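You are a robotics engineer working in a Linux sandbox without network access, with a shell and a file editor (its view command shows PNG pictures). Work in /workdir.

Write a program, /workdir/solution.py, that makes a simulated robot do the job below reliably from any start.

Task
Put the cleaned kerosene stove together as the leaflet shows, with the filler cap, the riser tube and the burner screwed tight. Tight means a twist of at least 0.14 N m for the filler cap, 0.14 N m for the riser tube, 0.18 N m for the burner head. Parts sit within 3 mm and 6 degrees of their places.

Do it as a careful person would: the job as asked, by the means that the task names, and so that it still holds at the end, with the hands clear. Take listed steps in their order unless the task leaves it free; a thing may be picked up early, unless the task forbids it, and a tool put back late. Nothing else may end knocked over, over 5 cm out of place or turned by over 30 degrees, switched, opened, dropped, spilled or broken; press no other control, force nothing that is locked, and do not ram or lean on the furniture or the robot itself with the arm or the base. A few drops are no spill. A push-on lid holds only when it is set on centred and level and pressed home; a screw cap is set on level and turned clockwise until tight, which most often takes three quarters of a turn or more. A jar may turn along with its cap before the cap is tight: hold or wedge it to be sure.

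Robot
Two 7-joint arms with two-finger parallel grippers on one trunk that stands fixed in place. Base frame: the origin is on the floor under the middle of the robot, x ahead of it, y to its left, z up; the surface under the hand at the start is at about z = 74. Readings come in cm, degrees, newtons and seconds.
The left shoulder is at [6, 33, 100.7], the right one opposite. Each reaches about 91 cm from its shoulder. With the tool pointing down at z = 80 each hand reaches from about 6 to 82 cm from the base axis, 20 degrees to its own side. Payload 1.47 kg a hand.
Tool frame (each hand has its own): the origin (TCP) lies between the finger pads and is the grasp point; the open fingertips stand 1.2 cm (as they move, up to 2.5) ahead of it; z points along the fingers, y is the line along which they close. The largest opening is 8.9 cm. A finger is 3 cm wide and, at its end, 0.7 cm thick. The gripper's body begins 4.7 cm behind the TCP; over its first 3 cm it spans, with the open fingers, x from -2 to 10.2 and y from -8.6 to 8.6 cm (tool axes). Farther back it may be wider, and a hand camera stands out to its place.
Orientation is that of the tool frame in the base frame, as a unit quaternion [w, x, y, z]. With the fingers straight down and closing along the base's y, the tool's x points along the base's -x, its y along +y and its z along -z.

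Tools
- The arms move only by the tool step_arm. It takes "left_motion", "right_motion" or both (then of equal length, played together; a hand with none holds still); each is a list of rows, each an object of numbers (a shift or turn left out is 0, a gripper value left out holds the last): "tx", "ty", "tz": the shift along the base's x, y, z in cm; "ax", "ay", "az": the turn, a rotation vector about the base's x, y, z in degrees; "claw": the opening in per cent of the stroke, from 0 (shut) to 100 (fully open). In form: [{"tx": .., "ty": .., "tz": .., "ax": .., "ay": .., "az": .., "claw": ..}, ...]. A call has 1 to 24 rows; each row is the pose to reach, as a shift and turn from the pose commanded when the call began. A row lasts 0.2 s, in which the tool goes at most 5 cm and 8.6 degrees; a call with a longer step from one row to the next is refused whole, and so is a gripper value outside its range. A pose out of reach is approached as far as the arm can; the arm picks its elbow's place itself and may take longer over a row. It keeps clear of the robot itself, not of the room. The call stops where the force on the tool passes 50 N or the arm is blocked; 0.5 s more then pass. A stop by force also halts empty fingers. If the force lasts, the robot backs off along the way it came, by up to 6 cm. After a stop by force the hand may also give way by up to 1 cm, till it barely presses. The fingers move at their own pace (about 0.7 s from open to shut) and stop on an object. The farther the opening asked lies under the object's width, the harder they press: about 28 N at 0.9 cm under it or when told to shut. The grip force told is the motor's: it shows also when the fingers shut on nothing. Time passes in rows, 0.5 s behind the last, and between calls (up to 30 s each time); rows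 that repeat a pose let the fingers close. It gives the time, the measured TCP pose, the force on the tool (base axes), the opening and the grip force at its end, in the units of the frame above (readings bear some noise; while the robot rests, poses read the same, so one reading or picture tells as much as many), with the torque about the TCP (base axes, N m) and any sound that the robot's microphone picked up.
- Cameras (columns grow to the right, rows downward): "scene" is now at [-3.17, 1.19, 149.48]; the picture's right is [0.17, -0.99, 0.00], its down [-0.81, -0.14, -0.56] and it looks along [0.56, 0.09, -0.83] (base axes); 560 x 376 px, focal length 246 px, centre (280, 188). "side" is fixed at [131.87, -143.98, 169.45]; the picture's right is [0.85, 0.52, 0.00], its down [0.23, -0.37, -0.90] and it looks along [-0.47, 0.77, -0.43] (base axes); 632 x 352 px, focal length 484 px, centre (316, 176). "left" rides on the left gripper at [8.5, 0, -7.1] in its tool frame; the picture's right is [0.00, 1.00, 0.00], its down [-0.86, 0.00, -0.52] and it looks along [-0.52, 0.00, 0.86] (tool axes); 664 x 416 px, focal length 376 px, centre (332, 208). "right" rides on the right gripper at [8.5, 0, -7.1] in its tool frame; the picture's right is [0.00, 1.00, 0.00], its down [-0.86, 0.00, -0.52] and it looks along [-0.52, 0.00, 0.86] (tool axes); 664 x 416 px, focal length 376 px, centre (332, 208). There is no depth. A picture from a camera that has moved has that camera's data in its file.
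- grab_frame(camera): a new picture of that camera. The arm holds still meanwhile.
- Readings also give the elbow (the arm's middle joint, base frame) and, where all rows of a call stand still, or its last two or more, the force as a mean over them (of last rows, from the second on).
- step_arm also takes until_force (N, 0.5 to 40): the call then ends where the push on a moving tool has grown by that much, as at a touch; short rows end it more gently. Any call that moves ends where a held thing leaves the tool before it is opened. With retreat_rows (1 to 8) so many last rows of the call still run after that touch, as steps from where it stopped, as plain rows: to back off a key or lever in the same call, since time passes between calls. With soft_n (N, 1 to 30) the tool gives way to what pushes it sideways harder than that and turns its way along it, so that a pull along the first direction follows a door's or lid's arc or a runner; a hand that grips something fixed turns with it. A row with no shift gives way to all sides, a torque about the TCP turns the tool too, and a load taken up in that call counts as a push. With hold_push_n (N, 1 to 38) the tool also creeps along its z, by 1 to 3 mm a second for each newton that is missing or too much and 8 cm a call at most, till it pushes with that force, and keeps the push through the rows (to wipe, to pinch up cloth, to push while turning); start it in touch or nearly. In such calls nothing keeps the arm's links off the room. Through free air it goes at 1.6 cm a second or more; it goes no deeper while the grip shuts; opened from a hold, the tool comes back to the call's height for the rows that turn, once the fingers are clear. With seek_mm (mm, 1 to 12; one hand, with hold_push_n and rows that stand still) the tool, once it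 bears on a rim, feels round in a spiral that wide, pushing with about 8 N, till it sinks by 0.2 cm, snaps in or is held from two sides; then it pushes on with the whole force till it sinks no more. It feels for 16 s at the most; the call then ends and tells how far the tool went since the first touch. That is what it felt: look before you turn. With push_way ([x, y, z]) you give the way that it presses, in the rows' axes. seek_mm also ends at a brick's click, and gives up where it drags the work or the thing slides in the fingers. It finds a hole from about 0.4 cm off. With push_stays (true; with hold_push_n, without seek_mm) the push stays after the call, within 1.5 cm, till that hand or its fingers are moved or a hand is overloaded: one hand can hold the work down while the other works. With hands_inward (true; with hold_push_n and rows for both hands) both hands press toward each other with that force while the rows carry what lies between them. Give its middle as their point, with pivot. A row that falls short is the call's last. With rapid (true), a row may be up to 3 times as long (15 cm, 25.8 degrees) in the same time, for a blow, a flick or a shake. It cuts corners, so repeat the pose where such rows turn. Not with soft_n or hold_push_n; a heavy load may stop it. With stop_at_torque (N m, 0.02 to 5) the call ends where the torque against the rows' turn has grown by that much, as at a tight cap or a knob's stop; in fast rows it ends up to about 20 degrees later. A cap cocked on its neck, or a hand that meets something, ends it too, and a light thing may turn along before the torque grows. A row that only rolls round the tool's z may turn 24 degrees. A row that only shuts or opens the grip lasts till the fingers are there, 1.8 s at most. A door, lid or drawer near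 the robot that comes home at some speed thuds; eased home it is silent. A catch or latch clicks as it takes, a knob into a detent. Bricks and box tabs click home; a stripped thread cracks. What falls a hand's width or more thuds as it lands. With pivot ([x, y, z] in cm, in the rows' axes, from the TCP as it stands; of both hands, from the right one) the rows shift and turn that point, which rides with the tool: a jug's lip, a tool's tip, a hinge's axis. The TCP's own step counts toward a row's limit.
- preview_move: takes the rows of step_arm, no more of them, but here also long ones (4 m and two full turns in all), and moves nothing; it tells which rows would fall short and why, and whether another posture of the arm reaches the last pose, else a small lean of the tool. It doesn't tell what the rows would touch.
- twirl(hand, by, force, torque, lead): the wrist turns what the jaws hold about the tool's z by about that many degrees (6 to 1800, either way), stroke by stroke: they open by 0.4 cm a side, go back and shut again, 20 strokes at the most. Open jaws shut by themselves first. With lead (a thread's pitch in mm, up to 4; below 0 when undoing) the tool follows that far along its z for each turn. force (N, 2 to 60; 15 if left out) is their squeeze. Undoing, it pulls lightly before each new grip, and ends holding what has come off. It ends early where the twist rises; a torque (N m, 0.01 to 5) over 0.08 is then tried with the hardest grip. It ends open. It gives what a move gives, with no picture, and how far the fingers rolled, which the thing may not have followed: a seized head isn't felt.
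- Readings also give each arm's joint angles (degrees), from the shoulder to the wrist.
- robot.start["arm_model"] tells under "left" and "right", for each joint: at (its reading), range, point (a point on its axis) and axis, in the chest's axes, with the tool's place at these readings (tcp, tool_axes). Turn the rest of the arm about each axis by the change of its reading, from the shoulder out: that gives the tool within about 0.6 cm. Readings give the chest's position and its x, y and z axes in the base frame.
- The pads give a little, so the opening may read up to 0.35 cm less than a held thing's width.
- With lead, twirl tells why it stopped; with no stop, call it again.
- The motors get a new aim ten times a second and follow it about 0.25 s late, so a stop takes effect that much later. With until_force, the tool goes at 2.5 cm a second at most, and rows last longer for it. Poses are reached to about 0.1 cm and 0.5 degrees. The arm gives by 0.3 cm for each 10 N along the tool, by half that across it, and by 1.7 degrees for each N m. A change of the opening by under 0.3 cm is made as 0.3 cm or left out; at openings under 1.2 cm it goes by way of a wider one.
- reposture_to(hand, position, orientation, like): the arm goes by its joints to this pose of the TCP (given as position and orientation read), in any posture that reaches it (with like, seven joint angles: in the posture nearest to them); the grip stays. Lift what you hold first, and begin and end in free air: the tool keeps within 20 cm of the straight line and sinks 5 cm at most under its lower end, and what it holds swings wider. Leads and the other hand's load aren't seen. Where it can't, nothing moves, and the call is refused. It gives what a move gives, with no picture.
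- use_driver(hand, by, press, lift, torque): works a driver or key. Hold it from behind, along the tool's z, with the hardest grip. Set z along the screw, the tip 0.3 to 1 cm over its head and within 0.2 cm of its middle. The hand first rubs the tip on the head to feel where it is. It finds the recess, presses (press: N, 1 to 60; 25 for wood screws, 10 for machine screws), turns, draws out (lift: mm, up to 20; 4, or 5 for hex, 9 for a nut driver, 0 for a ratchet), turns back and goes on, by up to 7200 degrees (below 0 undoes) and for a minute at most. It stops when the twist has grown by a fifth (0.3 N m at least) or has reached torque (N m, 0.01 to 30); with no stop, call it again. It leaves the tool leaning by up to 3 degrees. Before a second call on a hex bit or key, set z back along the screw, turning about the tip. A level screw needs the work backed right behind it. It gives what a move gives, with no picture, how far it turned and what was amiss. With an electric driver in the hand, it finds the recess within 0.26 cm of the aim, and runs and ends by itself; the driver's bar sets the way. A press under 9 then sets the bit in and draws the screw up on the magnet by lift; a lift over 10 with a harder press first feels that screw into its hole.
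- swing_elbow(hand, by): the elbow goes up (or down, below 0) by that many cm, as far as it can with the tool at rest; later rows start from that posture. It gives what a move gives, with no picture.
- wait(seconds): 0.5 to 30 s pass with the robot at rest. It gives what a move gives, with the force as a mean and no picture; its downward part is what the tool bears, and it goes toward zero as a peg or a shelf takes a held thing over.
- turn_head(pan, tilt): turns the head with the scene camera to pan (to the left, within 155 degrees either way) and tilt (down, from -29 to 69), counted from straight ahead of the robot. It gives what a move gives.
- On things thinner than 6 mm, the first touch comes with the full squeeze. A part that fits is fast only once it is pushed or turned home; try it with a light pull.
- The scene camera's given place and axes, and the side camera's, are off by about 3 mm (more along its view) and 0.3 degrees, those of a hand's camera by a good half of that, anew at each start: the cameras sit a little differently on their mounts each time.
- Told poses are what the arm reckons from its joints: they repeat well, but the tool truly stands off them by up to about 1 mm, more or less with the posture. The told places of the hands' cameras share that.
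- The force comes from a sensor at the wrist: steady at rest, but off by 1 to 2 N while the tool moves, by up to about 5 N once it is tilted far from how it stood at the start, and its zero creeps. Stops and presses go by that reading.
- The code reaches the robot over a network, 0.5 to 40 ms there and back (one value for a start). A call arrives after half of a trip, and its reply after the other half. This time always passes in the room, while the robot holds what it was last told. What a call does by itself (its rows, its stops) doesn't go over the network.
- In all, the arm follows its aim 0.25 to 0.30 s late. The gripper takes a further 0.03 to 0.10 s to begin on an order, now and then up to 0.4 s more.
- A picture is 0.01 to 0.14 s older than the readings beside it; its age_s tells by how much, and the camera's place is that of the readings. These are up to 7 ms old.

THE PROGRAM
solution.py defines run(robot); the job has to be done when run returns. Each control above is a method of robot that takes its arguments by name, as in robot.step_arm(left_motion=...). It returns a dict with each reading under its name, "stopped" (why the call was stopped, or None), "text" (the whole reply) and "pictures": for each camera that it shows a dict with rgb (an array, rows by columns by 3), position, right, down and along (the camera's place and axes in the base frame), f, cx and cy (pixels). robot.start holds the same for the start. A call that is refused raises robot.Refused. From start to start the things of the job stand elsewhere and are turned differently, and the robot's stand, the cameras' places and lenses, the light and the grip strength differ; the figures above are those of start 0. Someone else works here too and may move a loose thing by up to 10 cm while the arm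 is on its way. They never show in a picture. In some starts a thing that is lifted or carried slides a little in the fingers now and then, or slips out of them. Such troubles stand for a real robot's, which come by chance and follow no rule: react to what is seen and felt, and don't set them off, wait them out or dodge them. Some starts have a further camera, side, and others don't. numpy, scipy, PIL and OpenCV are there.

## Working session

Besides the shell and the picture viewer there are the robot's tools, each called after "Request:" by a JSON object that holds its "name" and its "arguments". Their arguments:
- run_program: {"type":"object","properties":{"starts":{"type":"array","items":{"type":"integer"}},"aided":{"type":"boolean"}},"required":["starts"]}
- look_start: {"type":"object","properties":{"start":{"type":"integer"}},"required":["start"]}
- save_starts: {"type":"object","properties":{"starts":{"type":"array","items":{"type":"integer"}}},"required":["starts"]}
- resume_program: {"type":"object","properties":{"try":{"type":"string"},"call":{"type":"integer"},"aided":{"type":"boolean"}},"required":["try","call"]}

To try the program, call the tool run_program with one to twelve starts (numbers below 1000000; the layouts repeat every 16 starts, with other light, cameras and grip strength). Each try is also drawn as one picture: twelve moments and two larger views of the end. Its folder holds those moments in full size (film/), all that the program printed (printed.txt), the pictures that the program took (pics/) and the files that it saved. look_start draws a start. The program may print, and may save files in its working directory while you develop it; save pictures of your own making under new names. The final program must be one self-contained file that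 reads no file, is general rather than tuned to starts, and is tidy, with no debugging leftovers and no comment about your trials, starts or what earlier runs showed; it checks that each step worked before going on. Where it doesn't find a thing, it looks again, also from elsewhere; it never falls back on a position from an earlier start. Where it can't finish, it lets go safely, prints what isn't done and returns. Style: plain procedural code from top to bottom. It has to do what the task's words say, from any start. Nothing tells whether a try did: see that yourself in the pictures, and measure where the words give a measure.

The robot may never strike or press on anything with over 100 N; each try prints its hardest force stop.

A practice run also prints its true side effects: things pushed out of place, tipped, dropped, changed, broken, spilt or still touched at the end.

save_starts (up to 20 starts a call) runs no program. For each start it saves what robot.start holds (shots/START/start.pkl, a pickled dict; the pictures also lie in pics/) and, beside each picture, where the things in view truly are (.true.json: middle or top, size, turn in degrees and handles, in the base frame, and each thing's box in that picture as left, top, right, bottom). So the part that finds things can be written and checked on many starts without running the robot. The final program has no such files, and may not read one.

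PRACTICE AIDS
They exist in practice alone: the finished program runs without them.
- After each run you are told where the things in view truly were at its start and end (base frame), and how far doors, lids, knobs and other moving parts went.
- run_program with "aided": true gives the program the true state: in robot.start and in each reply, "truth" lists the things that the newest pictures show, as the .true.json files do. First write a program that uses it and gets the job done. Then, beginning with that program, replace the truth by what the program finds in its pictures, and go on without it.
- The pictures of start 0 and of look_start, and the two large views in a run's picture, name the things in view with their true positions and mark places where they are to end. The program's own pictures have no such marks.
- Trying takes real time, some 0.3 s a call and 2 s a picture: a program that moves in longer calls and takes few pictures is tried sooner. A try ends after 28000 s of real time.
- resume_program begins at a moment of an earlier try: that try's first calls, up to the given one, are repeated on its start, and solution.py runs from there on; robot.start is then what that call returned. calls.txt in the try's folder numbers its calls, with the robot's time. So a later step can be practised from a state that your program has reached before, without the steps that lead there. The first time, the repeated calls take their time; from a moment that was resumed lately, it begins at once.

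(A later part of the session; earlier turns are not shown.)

```bash
cd /workdir && cat src/40_arms.py src/45_camera.py src/50_travel.py
```

```text
# ---------------------------------------------------------------------- arms

HANDS = ('left', 'right')
CAMERA_AXES = Rotation.from_matrix(np.array([[0, 1, 0], [-0.8563, 0, -0.5165], [-0.5165, 0, 0.8563]]).T).as_matrix()
SHOULDERS = {'left': np.array([6, 33, 100.7]), 'right': np.array([6, -33, 100.7])}
STROKE = 8.89


def other(hand):
    return HANDS[1 - HANDS.index(hand)]


class Trouble(Exception):
    """A step did not work out; the message says which."""


def call(control, **arguments):
    """Works one of the robot's controls and checks that the hands still hold their loads."""
    STATE['now'] = getattr(STATE['robot'], control)(**arguments)
    for hand in HANDS:
        name = STATE[hand]['load']
        if name and gap(hand) < STATE[hand]['held at'] - min(0.45, 0.6 * STATE[hand]['held at']):
            STATE[hand]['load'] = None
            POSES[name] = laid(name, tool(hand)[:2, 3], rests(kind(name))[0])
            raise Trouble('the %s slipped out of the fingers' % name)
    return STATE['now']


def reading(hand, what):
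    return np.array(STATE['now'][hand + '_' + what], float)


def gap(hand):
    return float(reading(hand, 'finger_gap'))


def told_pose(hand):
    return frame(Rotation.from_quat(np.roll(reading(hand, 'orientation'), -1)).as_matrix(), reading(hand, 'position'))


def tool(hand):
    """The tool's pose, in the same reckoning as the hand's last picture."""
    return STATE[hand]['bias'] @ told_pose(hand)


def pointing_down(azimuth, p=(0, 0, 0)):
    """The tool pose with the fingers straight down and the camera toward the azimuth."""
    return frame(rot(Z, azimuth) @ rot(X, 180), p)


def forward(hand, q):
    """The tool's pose, the joints' axes and points on them, for the joint angles q."""
    model = STATE['robot'].start['arm_model'][hand]
    R, t = np.eye(3), np.array(STATE['robot'].start['chest position'])
    axes, points = np.array(model['axis']), np.array(model['point'])
    for i, change in enumerate(np.radians(q - np.array(model['at']))):
        after = R @ cv2.Rodrigues(axes[i] * change)[0]
        at = R @ points[i] + t
        R, t = after, at - after @ points[i]
        axes[i], points[i] = R @ axes[i], at
    return frame(R @ np.array(model['tool_axes']).T, R @ model['tcp'] + t), axes, points


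def limits(hand):
    return np.array(STATE['robot'].start['arm_model'][hand]['range']).T


def inverse(hand, T, q, relax=25, spare=4):
    """Joint angles near q that reach T, eased toward a plain posture; None if there are none."""
    low, high = limits(hand)
    q = np.array(q, float)
    for i in range(relax + 12):
        now, axes, points = forward(hand, q)
        error = np.r_[(T[:3, 3] - now[:3, 3]) / 30, cv2.Rodrigues(T[:3, :3] @ now[:3, :3].T)[0].ravel()]
        if i >= relax and np.linalg.norm(error) < 2e-3:
            return q if (q > low + spare).all() and (q < high - spare).all() else None
        J = np.r_[np.cross(axes, now[:3, 3] - points).T / 30, axes.T]
        solve = J.T @ np.linalg.inv(J @ J.T + 1e-3 * np.eye(6))
        step = solve @ error
        if i < relax:
            pull = np.maximum(low + 30 - q, 0) - np.maximum(q - high + 30, 0) - q * [0, 0, 0.3, 0, 0.05, 0, 0]
            step += (np.eye(7) - solve @ J) @ np.radians(pull)
        q += np.degrees(step * min(1, 0.5 / (np.abs(step).max() + 1e-9)))
        if i < relax:
            q[4::2] = (q[4::2] + 180) % 360 - 180
    return None


def posture(hand, T):
    """Plain elbow-up joint angles for the tool pose T, or None."""
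    side = 1 if hand == 'right' else -1
    wrist = apply(T, [0, 0, -24]) - SHOULDERS[hand]
    if np.linalg.norm(wrist) > 80:
        return None
    toward = heading(wrist)
    upright = swing(T[:3, 2], -Z) @ T[:3, 0]
    roll = (side * (toward - heading(upright)) + 180) % 360 - 180
    return inverse(hand, T, [side * toward, -10, 0, 120, 0, 70, roll])


def between(A, B, share):
    R = Rotation.from_rotvec(rotvec(B[:3, :3] @ A[:3, :3].T) * share, degrees=True).as_matrix()
    return frame(R @ A[:3, :3], A[:3, 3] + share * (B[:3, 3] - A[:3, 3]))


def distance(A, B):
    """The shift and the turn from one pose to another."""
    return np.linalg.norm(A[:3, 3] - B[:3, 3]), np.linalg.norm(rotvec(B[:3, :3] @ A[:3, :3].T))


def row(move=(0, 0, 0), spin=(0, 0, 0), opening=None):
    values = dict(zip(('tx', 'ty', 'tz', 'ax', 'ay', 'az'), map(float, np.r_[move, spin])))
    if opening is not None:
        values['claw'] = float(np.clip(100 * opening / STROKE, 0, 100))
    return values


def play(hand, rows, **options):
    return call('step_arm', **{hand + '_motion': rows}, **options)


def move(hand, T, pace=2.5, opening=None, **options):
    """Moves the tool straight to T at pace cm a row. Returns why it did not get there, or None."""
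    start = tool(hand)
    way, spin = T[:3, 3] - start[:3, 3], rotvec(T[:3, :3] @ start[:3, :3].T)
    count = int(max(1, np.linalg.norm(way) / pace + 0.99, np.linalg.norm(spin) / 7 + 0.99))
    shares = np.r_[0, np.arange(1, count + 1) / count, 1]
    if pace > 1 and count > 1:
        shares = np.r_[0, np.arange(0.4, count) / count, 1, 1]
    for k in range(0, len(shares) - 1, 24):
        reply = play(hand, [row(way * s, spin * s, opening) for s in shares[k + 1:k + 25] - shares[k]], **options)
        if reply['stopped']:
            return reply['stopped']
    return 'it fell short' if distance(tool(hand), T)[0] > 1 else None


def settle(hand, T, opening=None):
    """Moves to T and takes up what that move falls short."""
    move(hand, T, opening=opening)
    for _ in range(3):
        off, turned = distance(tool(hand), T)
        if off < 0.06 and turned < 0.3:
            break
        move(hand, T)


def set_gap(hand, opening):
    play(hand, [row(opening=opening)] * 2)

# ------------------------------------------------------------------- cameras

TOLD_MOUNT = {'left': frame(CAMERA_AXES, (8.53, 0, -7.12)), 'right': frame(CAMERA_AXES, (8.53, 0, -6.95))}


def look(hand):
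    """Takes a picture with the hand's camera."""
    picture = STATE['robot'].grab_frame(camera=hand)['pictures'][hand]
    axes = Rotation.from_matrix(np.array([picture['right'], picture['down'], picture['along']]).T).as_matrix()
    T = frame(axes, picture['position']) @ np.linalg.inv(TOLD_MOUNT[hand])
    STATE[hand]['bias'] = T @ np.linalg.inv(told_pose(hand))
    rgb = cv2.GaussianBlur(picture['rgb'].astype(np.float32), (0, 0), 0.6)
    hiders = [(finger_shape(gap(hand)), T), (knuckle_shape(gap(hand)), T)]
    if STATE[hand]['load']:
        hiders.append((SHAPES[kind(STATE[hand]['load'])], T @ STATE[hand]['grip']))
    return {'rgb': rgb, 'T': T @ STATE[hand]['mount'], 'f': picture['f'], 'tool': T, 'hand': hand, 'hiders': hiders,
            'centre': np.array([picture['cx'], picture['cy']]) - 0.5}


def calibrate(hand, views):
    """Finds how the camera sits on its mount from the fingers' outlines at several openings."""
    seen = [{**view, 'T': TOLD_MOUNT[hand], 'hiders': [(view['hiders'][1][0], np.eye(4))], 'shape': view['hiders'][0][0]} for view in views]
    centre = shift(TOLD_MOUNT[hand][:3, 3])
    for view in seen:
        view['shape'] = {**view['shape'], 'V': view['shape']['V'] - centre[:3, 3]}
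    tries = [fit(None, centre @ shift(dx, 0, dz), seen, [0.25] * 3 + [0.17] * 3, (12, 7, 4, 2, 2), centre, True)
             for dx, dz in ((0, 0), (0.25, 0.25), (-0.25, -0.25))]
    T, support = max(tries, key=lambda t: t[1])
    STATE[hand]['mount'] = centre @ np.linalg.inv(T) @ TOLD_MOUNT[hand]
    for view in views:
        view['T'] = view['tool'] @ STATE[hand]['mount']
    return support


def camera_pose(hand, target, azimuth, slant, range_):
    """The tool pose that puts the camera range_ from the target, on the azimuth's side and slant from above it."""
    R = rot(Z, azimuth) @ rot(Y, slant - 31.1) @ rot(X, 180)
    eye = np.asarray(target, float) - R @ CAMERA_AXES[:, 2] * range_
    return frame(R, eye - R @ TOLD_MOUNT[hand][:3, 3])

# -------------------------------------------------------------------- travel

NOTHING = np.array([[500.0, 0, 0]])
MARGINS = np.array([0.1, 0.1, 0.15, 0.15, 0.4, 0.4, 0.8, 0.8, 0.8, 1.2])


def hand_points(T, opening):
    boxes = [np.mgrid[tuple(slice(a, b, 1j * (2 + (b - a) // 1.5)) for a, b in zip(*corners))] for corners in hand_boxes(opening)]
    return apply(T, np.vstack([grid.reshape(3, -1).T for grid in boxes]))


def arm_points(hand, q, opening):
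    """Points on the hand and the arm for the joint angles q."""
    T, _, joints = forward(hand, q)
    line = np.vstack([np.linspace(joints[a], joints[b], n) for a, b, n in ((1, 3, 7), (3, 4, 10), (4, 6, 4))])
    ball = [6 * unit(d) for d in np.mgrid[-1:2, -1:2, -1:2].reshape(3, -1).T]
    return np.r_[hand_points(T, opening), (line[:, None] + ball).reshape(-1, 3)]


def things(*but):
    """Points on all that is on the table, but for the named things."""
    but = [*but, *(STATE[hand]['load'] for hand in HANDS)]
    return np.vstack([STATE['clutter']] + [apply(T, POINTS[kind(name)]) for name, T in POSES.items() if name not in but])


def obstacles(hand):
    """Points on what the hand must keep clear of."""
    return np.r_[things(), arm_points(other(hand), reading(other(hand), 'joint angles'), gap(other(hand)))]


def clearance(T, opening, points):
    """How far the hand at T is from the points and the table, beyond a margin for each of its parts."""
    boxes = hand_boxes(opening)
    own = apply(np.linalg.inv(T), points)
    own = own[(np.abs(own - [0, 0, -12]) < [14, 13, 19]).all(1), None]
    apart = np.maximum(boxes[:, 0] - own, own - boxes[:, 1]).max(2).min(0, initial=4)
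    above = T[2, 3] + np.minimum(boxes[:, 0] * T[2, :3], boxes[:, 1] * T[2, :3]).sum(1) - TABLE
    return (np.minimum(apart, above) - MARGINS).min()


def arm_clearance(hand, q, tree):
    joints = forward(hand, q)[2]
    forearm = np.r_[np.linspace(joints[3], joints[4], 8), np.linspace(joints[4], joints[6], 3)]
    return min(tree.query(forearm, distance_upper_bound=20)[0].min(), forearm[:, 2].min() - TABLE) - 7


def room_at(hand, T, opening, tree):
    """The clearance of the hand and its load."""
    room = clearance(T, opening, tree.data)
    if STATE[hand]['load']:
        points = apply(T @ STATE[hand]['grip'], POINTS[kind(STATE[hand]['load'])][::4])
        room = min(room, tree.query(points, distance_upper_bound=4)[0].min(), points[:, 2].min() - TABLE)
    return room


def ease(hand, T, openings, tree):
    """How well the hand can work at T, with room around and above it and the wrist far from its stops.

    None if it cannot.
    """
    if angle(T[:3, 2], -Z) > 82:
        return None
    room = min(clearance(T, opening, tree.data) for opening in openings)
    q = posture(hand, T) if room > 0 else None
    if q is None or arm_clearance(hand, q, tree) < 1:
        return None
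    back = T @ shift(0, 0, -5)
    if posture(hand, back) is None or min(clearance(shift(0, 0, up) @ back, max(openings), tree.data) for up in (0, 5, 12)) < 0.9:
        return None
    return min(room, 0.3) - (q[6] / 220) ** 4 - (angle(T[:3, 2], -Z) / 120) ** 2 - (np.linalg.norm(T[:3, 3] - SHOULDERS[hand]) / 110) ** 4


def room_between(hand, a, b, tree):
    """The least clearance of the arm, the hand and its load on the way between two postures; it gives up under 0.8."""
    steps = np.linspace(0, 1, int(np.abs(b - a) @ [0.5, 0.5, 0.4, 0.4, 0.2, 0.2, 0.1]) + 2)
    least = 9
    for share in np.concatenate([steps[k::4] for k in (2, 0, 1, 3)]):
        q = a + share * (b - a)
        least = min(least, room_at(hand, forward(hand, q)[0], gap(hand), tree), arm_clearance(hand, q, tree))
        if least < 0.8:
            break
    return least


def column(hand, T, opening, tree, q=None):
    """Poses straight above T with their postures (which follow on from q, if given), as far as there is room and reach."""
    found, least = [], min(room_at(hand, T, opening, tree), 0.5) - 0.2
    for up in (0, 3, 6, 10, 15, 21, 28, 36):
        P = shift(0, 0, up) @ T
        there = posture(hand, P) if q is None else inverse(hand, P, q, 0, 0) if up else q
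        if there is None or room_at(hand, P, opening, tree) < least:
            break
        found.append((P, there))
    return found


def clear_ways(hand, T, opening, tree):
    """Yields ways to T that go up, across, perhaps by a point aside, and down, as lists of (pose, posture)."""
    start = tool(hand)
    halfway, across = between(start, T, 0.5), unit(np.cross(T[:3, 3] - start[:3, 3], Z))
    vias = [shift(across * aside + Z * up) @ halfway for aside in (0, 10, -10, 20, -20) for up in (4, 12, 20, 28)]
    vias = [[]] + [[(P, q)] for P in vias for q in [posture(hand, P)] if q is not None]
    rises, falls = column(hand, start, gap(hand), tree, reading(hand, 'joint angles')), column(hand, T, opening, tree)
    ways = [[a, *via, b] for a in rises for via in vias for b in falls]
    lengths = [np.linalg.norm(np.diff([start[:3, 3], *(P[:3, 3] for P, _ in way), T[:3, 3]], axis=0), axis=1).sum() + 6 * len(way)
               for way in ways]
    rooms, narrow = {}, []
    for k in np.argsort(lengths):
        while narrow and lengths[k] > lengths[narrow[0]] + 30:
            yield ways[narrow.pop(0)]
        room = 9
        for a, b in zip(ways[k], ways[k][1:]):
            if room >= 0.8 and (id(a), id(b)) not in rooms:
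                rooms[id(a), id(b)] = room_between(hand, a[1], b[1], tree)
            room = min(room, rooms.get((id(a), id(b)), 0))
        if room >= 2:
            yield ways[k]
        elif room >= 0.8:
            narrow.append(k)
    yield from (ways[k] for k in narrow)


def jump(hand, T, q):
    """Takes the arm by its joints to T. Returns whether it got there."""
    told = np.linalg.inv(STATE[hand]['bias']) @ T
    try:
        call('reposture_to', hand=hand, position=told[:3, 3].tolist(), like=q.tolist(),
             orientation=np.roll(Rotation.from_matrix(told[:3, :3]).as_quat(), 1).tolist())
    except STATE['robot'].Refused:
        return False
    return distance(tool(hand), T)[0] < 1


def go(hand, T, opening=None):
    """Takes the tool to T over or round what is in the way, and sets the opening before it comes down."""
    tree = cKDTree(obstacles(hand))
    for attempt in range(5):
        way = next(islice(clear_ways(hand, T, opening or gap(hand), tree), attempt * 3, None), None)
        if way is None:
            break
        if distance(tool(hand), way[0][0])[0] > 0.3:
            move(hand, way[0][0])
        if all(jump(hand, P, q) for P, q in way[1:]):
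            if opening and abs(opening - gap(hand)) > 0.15:
                set_gap(hand, opening)
            if distance(tool(hand), T)[0] > 0.3 and move(hand, T):
                raise Trouble('the %s hand met something on its way' % hand)
            return
    raise Trouble('the %s hand has no clear way' % hand)


def park(hand):
    side = 1 if hand == 'left' else -1
    T = pointing_down(-90 * side, (24, 52 * side, 112))
    if distance(tool(hand), T)[0] > 3:
        go(hand, T)


def engage(hand):
    """Makes room for the hand by putting the other one aside."""
    park(other(hand))
    STATE['engaged'] = hand
```

```bash
cd /workdir && cat src/55_survey.py src/60_grasp.py
```

```text
# ------------------------------------------------------------ finding things

STATIONS = {'right': [(44, -33, 90, 12), (34, -18, 0, 22), (44, 0, -80, 15), (55, -14, 140, 22)],
            'left': [(48, 42, -90, 12), (36, 26, 0, 22), (46, 8, 80, 15), (57, 30, -140, 22)]}
LARGE = ('rack', 'board', 'tank', 'pan ring')
SMALL = ('filler cap', 'spirit cup', 'burner head', 'riser tube', 'flame cap', 'flame ring', 'pump plunger')
TOP = np.mgrid[16:84:0.8, -56:62:0.8].reshape(2, -1).T
SURE, LIKELY = 0.5, 0.3   # merits of a sighting


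def centre_of(name):
    return apply(POSES[name], middle(kind(name)))


def near(centre, radius):
    spots = np.mgrid[-radius:radius + 0.1:0.6, -radius:radius + 0.1:0.6].reshape(2, -1).T
    return spots[np.linalg.norm(spots, axis=1) <= radius] + centre[:2]


def vacant(name, spots):
    """The spots that no other thing is known to take up."""
    others = [apply(T, POINTS[kind(thing)]) for thing, T in POSES.items() if thing != name]
    points = np.vstack([p[(p[:, 2] > TABLE + PLATE + 0.3) & (p[:, 2] < TABLE + 6)] for p in others])
    spots = spots[cKDTree(points[:, :2]).query(spots, distance_upper_bound=1)[0] > 0.7]
    return spots[cKDTree(STATE['clutter'][:, :2]).query(spots, distance_upper_bound=2)[0] > 1.5]


def find_clutter(views, least):
    """Points that fill the large, light things which are no part of the stove, such as the leaflet.

    Those that cover less than least cm2 are left out.
    """
    grid = np.mgrid[30:105:2, -70:70:2, TABLE + 0.5:TABLE + 29:2].transpose(1, 2, 3, 0)
    seen, empty = np.zeros((2, *grid.shape[:3]), bool)
    for view in views:
        maps = cues(view, 1).reshape(*view['rgb'].shape[:2], -1)
        light = (maps[..., BRASS] > 0.5) | (maps[..., DARK] < np.median(maps[..., DARK][maps[..., PLAIN] > 0]) - 0.7)
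        light = cv2.morphologyEx(np.float32(light), cv2.MORPH_CLOSE, np.ones((25, 25)))
        u = project(view, grid)[0]
        plain = cues_at(view, 1, np.moveaxis(u, -1, 0))[..., PLAIN] > 0
        seen |= plain
        empty |= plain & (sample(light, u) < 0.5)
    feet = grid[:, :, 0]
    stove = cKDTree(np.vstack([apply(T, POINTS[kind(name)])[:, :2] for name, T in POSES.items()]))
    footprint = ndimage.binary_opening((seen & ~empty)[..., 0] & (stove.query(feet[..., :2])[0] > 3), np.ones((3, 3)))
    labels = ndimage.label(footprint)[0]
    footprint &= 4 * np.bincount(labels.ravel())[labels] >= least
    return np.r_[grid[footprint[..., None] & ~empty], NOTHING]


def overview(hand):
    """Pictures of the hand's half of the table from high above it, from other places each time."""
    engage(hand)
    aside = rot(Z, 130 * STATE['surveys']) @ X * 6 * (STATE['surveys'] > 0)
    views = []
    for (x, y, azimuth, slant), opening in zip(STATIONS[hand], (STROKE, 6.5, 4.0, STROKE)):
        go(hand, camera_pose(hand, aside + (x, y, TABLE), azimuth, slant, 45), opening)
        views.append(look(hand))
    return views


def place_stove(T):
    """Takes T as the tank's pose, and moves all that is on it along."""
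    change = T @ np.linalg.inv(POSES.get('tank', T))
    POSES.update({name: change @ POSES[name] for name in STATE['mounted']}, tank=T)


def find_all(views):
    """Finds all that is not on the stove yet. Returns the merit of each sighting."""
    merits = {}
    for name in LARGE + SMALL:
        if name == SMALL[0]:
            POSES.update({leg: POSES['rack'] @ slot for leg, slot in zip(LEGS, RACK_SLOTS) if leg not in STATE['taken']})
            STATE['clutter'] = find_clutter(views, 160)
        if name not in STATE['mounted']:
            T, merits[name] = candidates(name, views, TOP if name in LARGE else vacant(name, TOP))[0]
            if merits[name] > LIKELY or name not in POSES:
                place_stove(T) if name == 'tank' else POSES.update({name: T})
            note(name, merits[name])
    STATE['clutter'] = find_clutter(views, 36)
    return merits


def survey():
    """Looks over the whole table with both hands and finds the things on it. Returns the pictures."""
    for _ in range(3):
        views = []
        for hand in HANDS:
            views += overview(hand)
            if not STATE['surveys']:
                calibrate(hand, views[-4:])
        STATE['surveys'] += 1
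        merits = find_all(views)
        if min(merits['tank'], merits['rack']) > LIKELY:
            return views
    raise Trouble('the tank and the rack were not both found')


def hiders(name):
    """What may hide the named thing from a camera."""
    return [(SHAPES[kind(thing)], T) for thing, T in POSES.items()
            if thing not in (name, *PLATES) and distance(T, POSES[name])[0] < 25
            and thing not in (STATE[hand]['load'] for hand in HANDS)]


def among(name, views):
    return [{**view, 'hiders': view['hiders'] + hiders(name)} for view in views]


def look_round(hand, target, range_, slant):
    """Two pictures of a point from different sides."""
    tree, poses, azimuth = cKDTree(obstacles(hand)), {}, heading(tool(hand)[:3, 0])
    opening = gap(hand) if STATE[hand]['load'] else STROKE
    for aside in range(-180, 180, 30):
        for farther, steeper in ((0, 0), (5, 10), (11, 20), (18, 25), (28, 25)):
            T = camera_pose(hand, target, azimuth + aside, slant - steeper, range_ + farther)
            merit = ease(hand, T, [opening], tree) if room_at(hand, T, opening, tree) > 2.2 else None
            if merit is not None:
                poses[aside] = (merit - farther / 25, T)
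                break
    pairs = [(poses[a][0] + poses[b][0] - abs(a) / 1000 - abs(abs(a - b) - 90) / 100, a, b)
             for a in poses for b in poses if 0 < abs(a - b) <= 150]
    if not pairs:
        raise Trouble('the %s hand cannot look there' % hand)
    views = []
    for aside in max(pairs)[1:]:
        go(hand, poses[aside][1], opening)
        views.append(look(hand))
    return views


def look_at(hand, name):
    range_, slant = {'pan ring': (32, 25), 'leg': (30, 45), 'tank': (34, 25)}.get(kind(name), (22, 35))
    return look_round(hand, centre_of(name), range_, slant)


def best_fit(shape, starts, views, spread, reach):
    """The best of the fits from several starting poses; the first is favoured."""
    fits = [fit(shape, T, views, spread, reach) for T in starts]
    return fits[np.argmax([support + 0.05 * (k == 0) for k, (_, support) in enumerate(fits)])]


def polish(name, T, views, steps, spread, reach=(4, 2.5, 2)):
    """Fits a part from T and from poses shifted by the steps either way, since thin walls have edges close together."""
    starts = [T] + [shift(side * step) @ T for step in steps for side in (1, -1)]
    return best_fit(SHAPES[kind(name)], starts, views, spread, reach)


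def refit(name, views):
    """Fits a part that does not lie on the ground, allowing that it sits higher than was thought, or askew."""
    ups = [POSES[name] @ shift(0, 0, up) for up in (0, 0.5, 1.1)]
    lean = min(10, 60 / np.ptp(SHAPES[kind(name)]['V'], axis=0).max())
    starts = ups + [ups[1] @ turn(rot(Z, a) @ X, lean) for a in range(0, 360, 90)]
    spread = [0.25, 0.25, 0.3, lean / 2, lean / 2, 0.01 if name in PROFILES else 3]
    return best_fit(SHAPES[kind(name)], starts, among(name, views), spread, (8, 4, 2.5, 2))


def propped(name):
    """Whether a part was last seen in the rack or on the stove."""
    return abs(POSES[name][2, 2]) > 0.9 if name in LEGS else centre_of(name)[2] > TABLE + 6


def nearer_hand(name):
    return min(HANDS, key=lambda hand: np.linalg.norm(centre_of(name) - SHOULDERS[hand]) + 8 * (hand == 'left'))


def sight(name):
    """Finds a loose part anew: where it was last seen, then round there, then on the whole table."""
    for _ in range(4):
        hand, before = nearer_hand(name), centre_of(name)
        engage(hand)
        views = look_at(hand, name)
        T, merit = refit(name, views) if propped(name) else candidates(kind(name), views, near(before, 1.8))[0]
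        if merit < (LIKELY if propped(name) else SURE):
            T, merit = max(candidates(kind(name), views, vacant(name, near(before, 14)))[:1] + [(T, merit)], key=lambda f: f[1])
        if merit > LIKELY:
            POSES[name] = T
        if merit > LIKELY and abs(T[2, 2]) < 0.995:
            POSES[name] = polish(name, T, among(name, views), 0.3 * np.eye(3), [0.3] * 3 + [3] * 3)[0]
        note(name, merit)
        if merit > (LIKELY if propped(name) else 0.42) and np.linalg.norm(centre_of(name) - before) < 3:
            return
        if merit <= LIKELY or np.linalg.norm(centre_of(name) - before) < 3:
            views = survey()
            if name in LEGS and name in STATE['taken']:
                POSES[name] = candidates('leg', views, vacant(name, TOP))[0][0]
    raise Trouble('the %s was not found' % name)


def find_stove(views):
    """Fits the tank, with all that is on it, to the views. Returns whether they show it there."""
    before = POSES['tank']
    own = {name: np.linalg.inv(before) @ POSES[name] for name in ['tank', *STATE['mounted']]}
    shape = mesh(*[(apply(T, V), F) for name, T in own.items() for V, F in SOLIDS[kind(name)]])
    level = frame(rot(Z, heading(before[:3, 0])), [*before[:2, 3], TABLE])
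    T, support = fit(shape, level, views, [0.4, 0.4, 0.1, 0.15, 0.15, 3], (8, 4, 2.5, 2))
    if support > 0.25:
        place_stove(T)
    note('tank', support)
    return support > 0.25


def seek_stove(hand):
    """Looks for the tank round where it was last seen."""
    for _ in range(2):
        views = look_at(hand, 'tank')
        T, merit = candidates('tank', views, near(centre_of('tank'), 13))[0]
        if merit > 0.2:
            place_stove(T)
        if find_stove(views):
            return
    raise Trouble('the tank was not found')
# ------------------------------------------------------------------ grasping

# Grips: the width, the height of the grip's middle, how far the fingertips reach beyond it,
# and by how much the tool may lean off the part's axis.
GRIPS = {'filler cap': [(2.86, 0.95, 0.5, (0,)), (2.86, 0.9, 0.3, (30, 45, 60, 75)), (2.86, 0.55, 0.15, (115, 130, 145))],
         'pump plunger': [(2.38, 6.45, 1.0, (0, 20, 40)), (2.38, 6.45, 0.25, (60, 75, 90, 115, 140))],
         'riser tube': [(2.64, 1.1, 0.65, (0,)), (2.64, 1.15, 0.4, (35, 65, 75, 90)), (2.64, 1.15, 0.1, (45, 55))],
         'spirit cup': [(5.38, 0.7, 0.45, (0,)), (5.38, 0.9, 0.3, (35, 50)), (5.38, 0.25, 0.15, (130, 145))],
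         'burner head': [(4.18, 4.15, 0.5, (0,)), (5.36, 3.35, 0.9, (20, 35, 50, 65, 90, 150)), (5.36, 3.1, 0.45, (115, 125, 135))],
         'flame ring': [(4.98, 1.1, 0.6, (0,)), (4.98, 1.2, 0.25, (20, 35, 50))],
         'flame cap': [(2.36, 1.75, 0.4, (0,)), (3.38, 1.1, 0.3, (30, 50, 65, 90, 125, 150))],
         'leg': [(0.48, 16.2, 1.8, (0, 20, 35)), (0.98, 14.5, -0.95, (45, 55))],
         'pan ring': [(2.7, 0.55, 1.0, (0,)), (2.7, 0.55, 0.35, (0,))]}


def grasp(name, grip, lean, roll=0):
    """A tool pose in the part's frame: rolled about the part's axis and leaning off it about the jaws' line."""
    width, height, reach, _ = grip
    return (shift(0, 7.54 * (name == 'pan ring'), height) @ turn(Z, roll) @ turn(X, 180) @ turn(Y, lean)
            @ shift(0, 0, reach - fingertip(width)))


def grasps(name):
    """All grasps of a part as (lean, tool pose, width), the straightest first; a small part may also be taken by its ends."""
    found = []
    for grip in GRIPS[kind(name)]:
        rolls = (0, 180) if name == 'pan ring' else (0,) if name in PROFILES else (0, 180) if grip[0] < 0.6 else (90, 270)
        found += [(abs(lean), grasp(name, grip, lean, roll), grip[0])
                  for lean in sorted({side * lean for lean in grip[3] for side in (1, -1)}) for roll in rolls]
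    if name in SMALL:
        length = 2 * middle(name)[2]
        found += [(90, shift(0, 0, length / 2) @ turn(X, 90) @ shift(0, 0, 0.4 - fingertip(length)), length)]
    return sorted(found, key=lambda f: f[0])


def alike(name, P):
    """The poses that differ from P only by a roll of a round part, and are worth trying."""
    if name not in PROFILES:
        return [P]
    level = frame(rot(Z, heading(P[:3, 2])) @ rot(Y, angle(P[:3, 2], Z)), P[:3, 3])
    return [level @ turn(Z, roll) for roll in range(0, 360, 15)]


def ways_to_hold(hand, name, P, G, width, tree, spares):
    """The ways in which the jaws can shut or open on a part at P with the grasp G, as (ease, pose, opening), the best first."""
    for spare in spares:
        ways = [(ease(hand, Q @ G, (width + spare, width), tree), Q) for Q in alike(name, P)]
        ways = [(merit + 0.1 * spare, Q, width + spare) for merit, Q in ways if merit is not None]
        if ways:
            return sorted(ways, key=lambda way: -way[0])
    return []


def options(name, P, choices, tree, spares=(2.0, 1.4, 0.9, 0.6)):
    """Those of the choices (hand, number of the grasp) that work on a part at P, each with its ways."""
    every = grasps(name)
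    found = {(hand, k): ways_to_hold(hand, name, P, *every[k][1:], tree, spares) for hand, k in choices}
    return {choice: ways for choice, ways in found.items() if ways}


def best_plan(name, takes, puts):
    """The best of the options that serve both to take a part and to put it; its merit is -9 if there is none."""
    plans = [{'merit': -9}]
    for hand, k in sorted(takes.keys() & puts.keys()):
        (lean, G, width), (merit, P, opening), ways = grasps(name)[k], takes[hand, k][0], puts[hand, k]
        plans.append({'merit': merit + ways[0][0] + 0.02 * min(len(ways), 5) - lean / 300 - 0.3 * STATE['tried'][name, hand, k],
                      'hand': hand, 'number': k, 'pose': P, 'grasp': G, 'width': width, 'opening': opening})
    return max(plans, key=lambda plan: plan['merit'])


def free_spots(name):
    """A few spots with even ground and room for the part, amid the things that stand on the table."""
    cloud = things(name)
    corners = np.vstack([apply(POSES[thing], SHAPES[thing]['V'])[:, :2] for thing in ('tank', *PLATES)])
    spots = TOP[Delaunay(corners).find_simplex(TOP) >= 0][::3]
    size = np.ptp(SHAPES[kind(name)]['V'], axis=0).max() / 2 + 0.5
    rim = np.array([rot(Z, a) @ X * size for a in range(0, 360, 30)])
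    even = np.ptp(ground(np.c_[spots, 0 * spots[:, 0]][:, None] + rim), axis=1) == 0
    room = cKDTree(cloud[cloud[:, 2] > TABLE + PLATE + 0.3, :2]).query(spots)[0]
    merit = np.minimum(room, 10) - np.linalg.norm(spots - centre_of(name)[:2], axis=1) / 20
    chosen = []
    for i in np.argsort(-merit):
        if even[i] and room[i] > size + 0.5 and all(np.linalg.norm(spots[i] - spot) > 7 for spot in chosen):
            chosen.append(spots[i])
    return chosen[:5]


def places_to_lay(name):
    """Poses in which the part can be set down for a while, the most upright first."""
    spots = free_spots(name)
    return [laid(name, spot, rot(Z, yaw) @ rest) for rest in rests(kind(name)) if rest[2, 2] > -0.6 for spot in spots
            for yaw in range(0, 360, 360 if rest[2, 2] > 0.99 else 45)]


def route(name, goal):
    """A plan that brings the part to goal, or else to a place from which it can be taken there.

    Returns the plan and that place, if there is one.
    """
    tree = cKDTree(things(name))
    for most, good in ((0, 0.6), (180, -5)):
        choices = [(hand, k) for hand in HANDS for k, (lean, _, _) in enumerate(grasps(name)) if lean <= most]
        takes = options(name, POSES[name], choices, tree)
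        plan = best_plan(name, takes, options(name, goal, takes, tree, [0.8]))
        if plan['merit'] > good:
            return plan, None
    finals, routes = options(name, goal, choices, tree, [0.8]), []
    for place in places_to_lay(name):
        plan = best_plan(name, takes, options(name, place, takes, tree, [0.8]))
        if plan['merit'] > -5 and len(routes) < 12:
            then = best_plan(name, options(name, place, finals, tree, [1.4]), finals)
            if then['merit'] > -5:
                routes.append((plan['merit'] + then['merit'] + place[2, 2], plan, place))
    if routes:
        return max(routes, key=lambda way: way[0])[1:]
    raise Trouble('there is no way to take the %s' % name)


def take(name, plan):
    """Picks a part up, after a last look at it from just before the grasp."""
    hand, P, G, width = plan['hand'], plan['pose'], plan['grasp'], plan['width']
    STATE['tried'][name, hand, plan['number']] += 1
    engage(hand)
    go(hand, P @ G @ shift(0, 0, -5), min(plan['opening'] + 1, STROKE))
    view, up = look(hand), P[:3, 2] if propped(name) else Z
    spread = [0.15, 0.15, 0.15, 0.7, 0.7, 0.01 if name in PROFILES else 1]
    T, support = polish(name, P, among(name, [view]), 0.25 * view['T'][:3, :2].T, spread, (7, 4, 2.5, 2))
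    log('  last look', round(support, 2), T[:3, 3] - P[:3, 3], round(distance(T, P)[1], 1))
    if support < 0.22:
        raise Trouble('the %s is no longer where it was seen' % name)
    settle(hand, T @ G @ shift(0, 0, -3.5), plan['opening'])
    move(hand, T @ G, 1.0, until_force=4)
    reached = distance(tool(hand), T @ G)[0] < 0.3
    if reached:
        set_gap(hand, max(width - 1.0, 0))
    log('took', name, reached, gap(hand), width, (np.linalg.inv(T @ G) @ tool(hand))[:3, 3])
    if not reached or abs(gap(hand) - width) > 0.4:
        set_gap(hand, plan['opening'])
        move(hand, T @ G @ shift(0, 0, -5))
        raise Trouble('the fingers missed the %s' % name)
    grip = np.linalg.inv(tool(hand)) @ T
    grip[1, 3] -= apply(grip @ G, [0, 0, 2])[1]
    STATE[hand].update({'load': name, 'grip': grip, 'held at': gap(hand)})
    STATE['taken'].add(name)
    move(hand, shift(6 * up) @ tool(hand))


def in_hand(hand, view):
    """Measures how the load sits in the fingers, where it may have slid or swung."""
    name, grip = STATE[hand]['load'], STATE[hand]['grip']
    shape = SHAPES[kind(name)]
    seen = {**view, 'T': STATE[hand]['mount'], 'hiders': [(hider, np.eye(4)) for hider, _ in view['hiders'][:2]]}
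    pads = shift(0, 0, fingertip(gap(hand)) - 0.7)
    own = {**shape, 'V': apply(np.linalg.inv(pads) @ grip, shape['V']), 'N': shape['N'] @ grip[:3, :3].T}
    down = -view['tool'][2, :3] * [1, 0, 1]
    step = min(10, 50 / np.ptp(own['V'], axis=0).max())
    starts = [shift(down * slide) @ pads @ turn(Y, step * k) for slide in (0, 0.5, 1.0) for k in (0, 1, -1, 2, -2)]
    spread = [0.12, 0.05, 0.12, 4 if name == 'pan ring' else 1, 3, 1]
    T, support = best_fit(own, starts, [seen], spread, (8, 4, 2.5, 2))
    log('in hand', round(support, 2), T[:3, 3] - pads[:3, 3], rotvec(T[:3, :3]))
    STATE[hand]['grip'] = T @ np.linalg.inv(pads) @ grip
    view['hiders'][2] = (shape, view['tool'] @ STATE[hand]['grip'])
    return support


def carry_to(hand, P):
    """The tool pose that puts the load at P."""
    return P @ np.linalg.inv(STATE[hand]['grip'])


def ways_to_put(hand, goal):
    name, G = STATE[hand]['load'], np.linalg.inv(STATE[hand]['grip'])
    return [way[1] for way in ways_to_hold(hand, name, goal, G, gap(hand) + 0.1, cKDTree(obstacles(hand)), [0.7])]


def let_go(hand):
    name = STATE[hand]['load']
    POSES[name], STATE[hand]['load'] = tool(hand) @ STATE[hand]['grip'], None
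    set_gap(hand, gap(hand) + 0.9)
    move(hand, tool(hand) @ shift(0, 0, -5))


def lay_down(hand, places):
    """Sets the load down gently at the first of the places that the hand can reach."""
    for place in places:
        for P in ways_to_put(hand, place)[:1]:
            go(hand, carry_to(hand, shift(0, 0, 4) @ P))
            in_hand(hand, look(hand))
            move(hand, carry_to(hand, shift(0, 0, 1.5) @ P))
            move(hand, carry_to(hand, shift(0, 0, -0.5) @ P), 0.3, until_force=3)
            return let_go(hand)
    raise Trouble('there is no place to lay the %s down' % STATE[hand]['load'])
```

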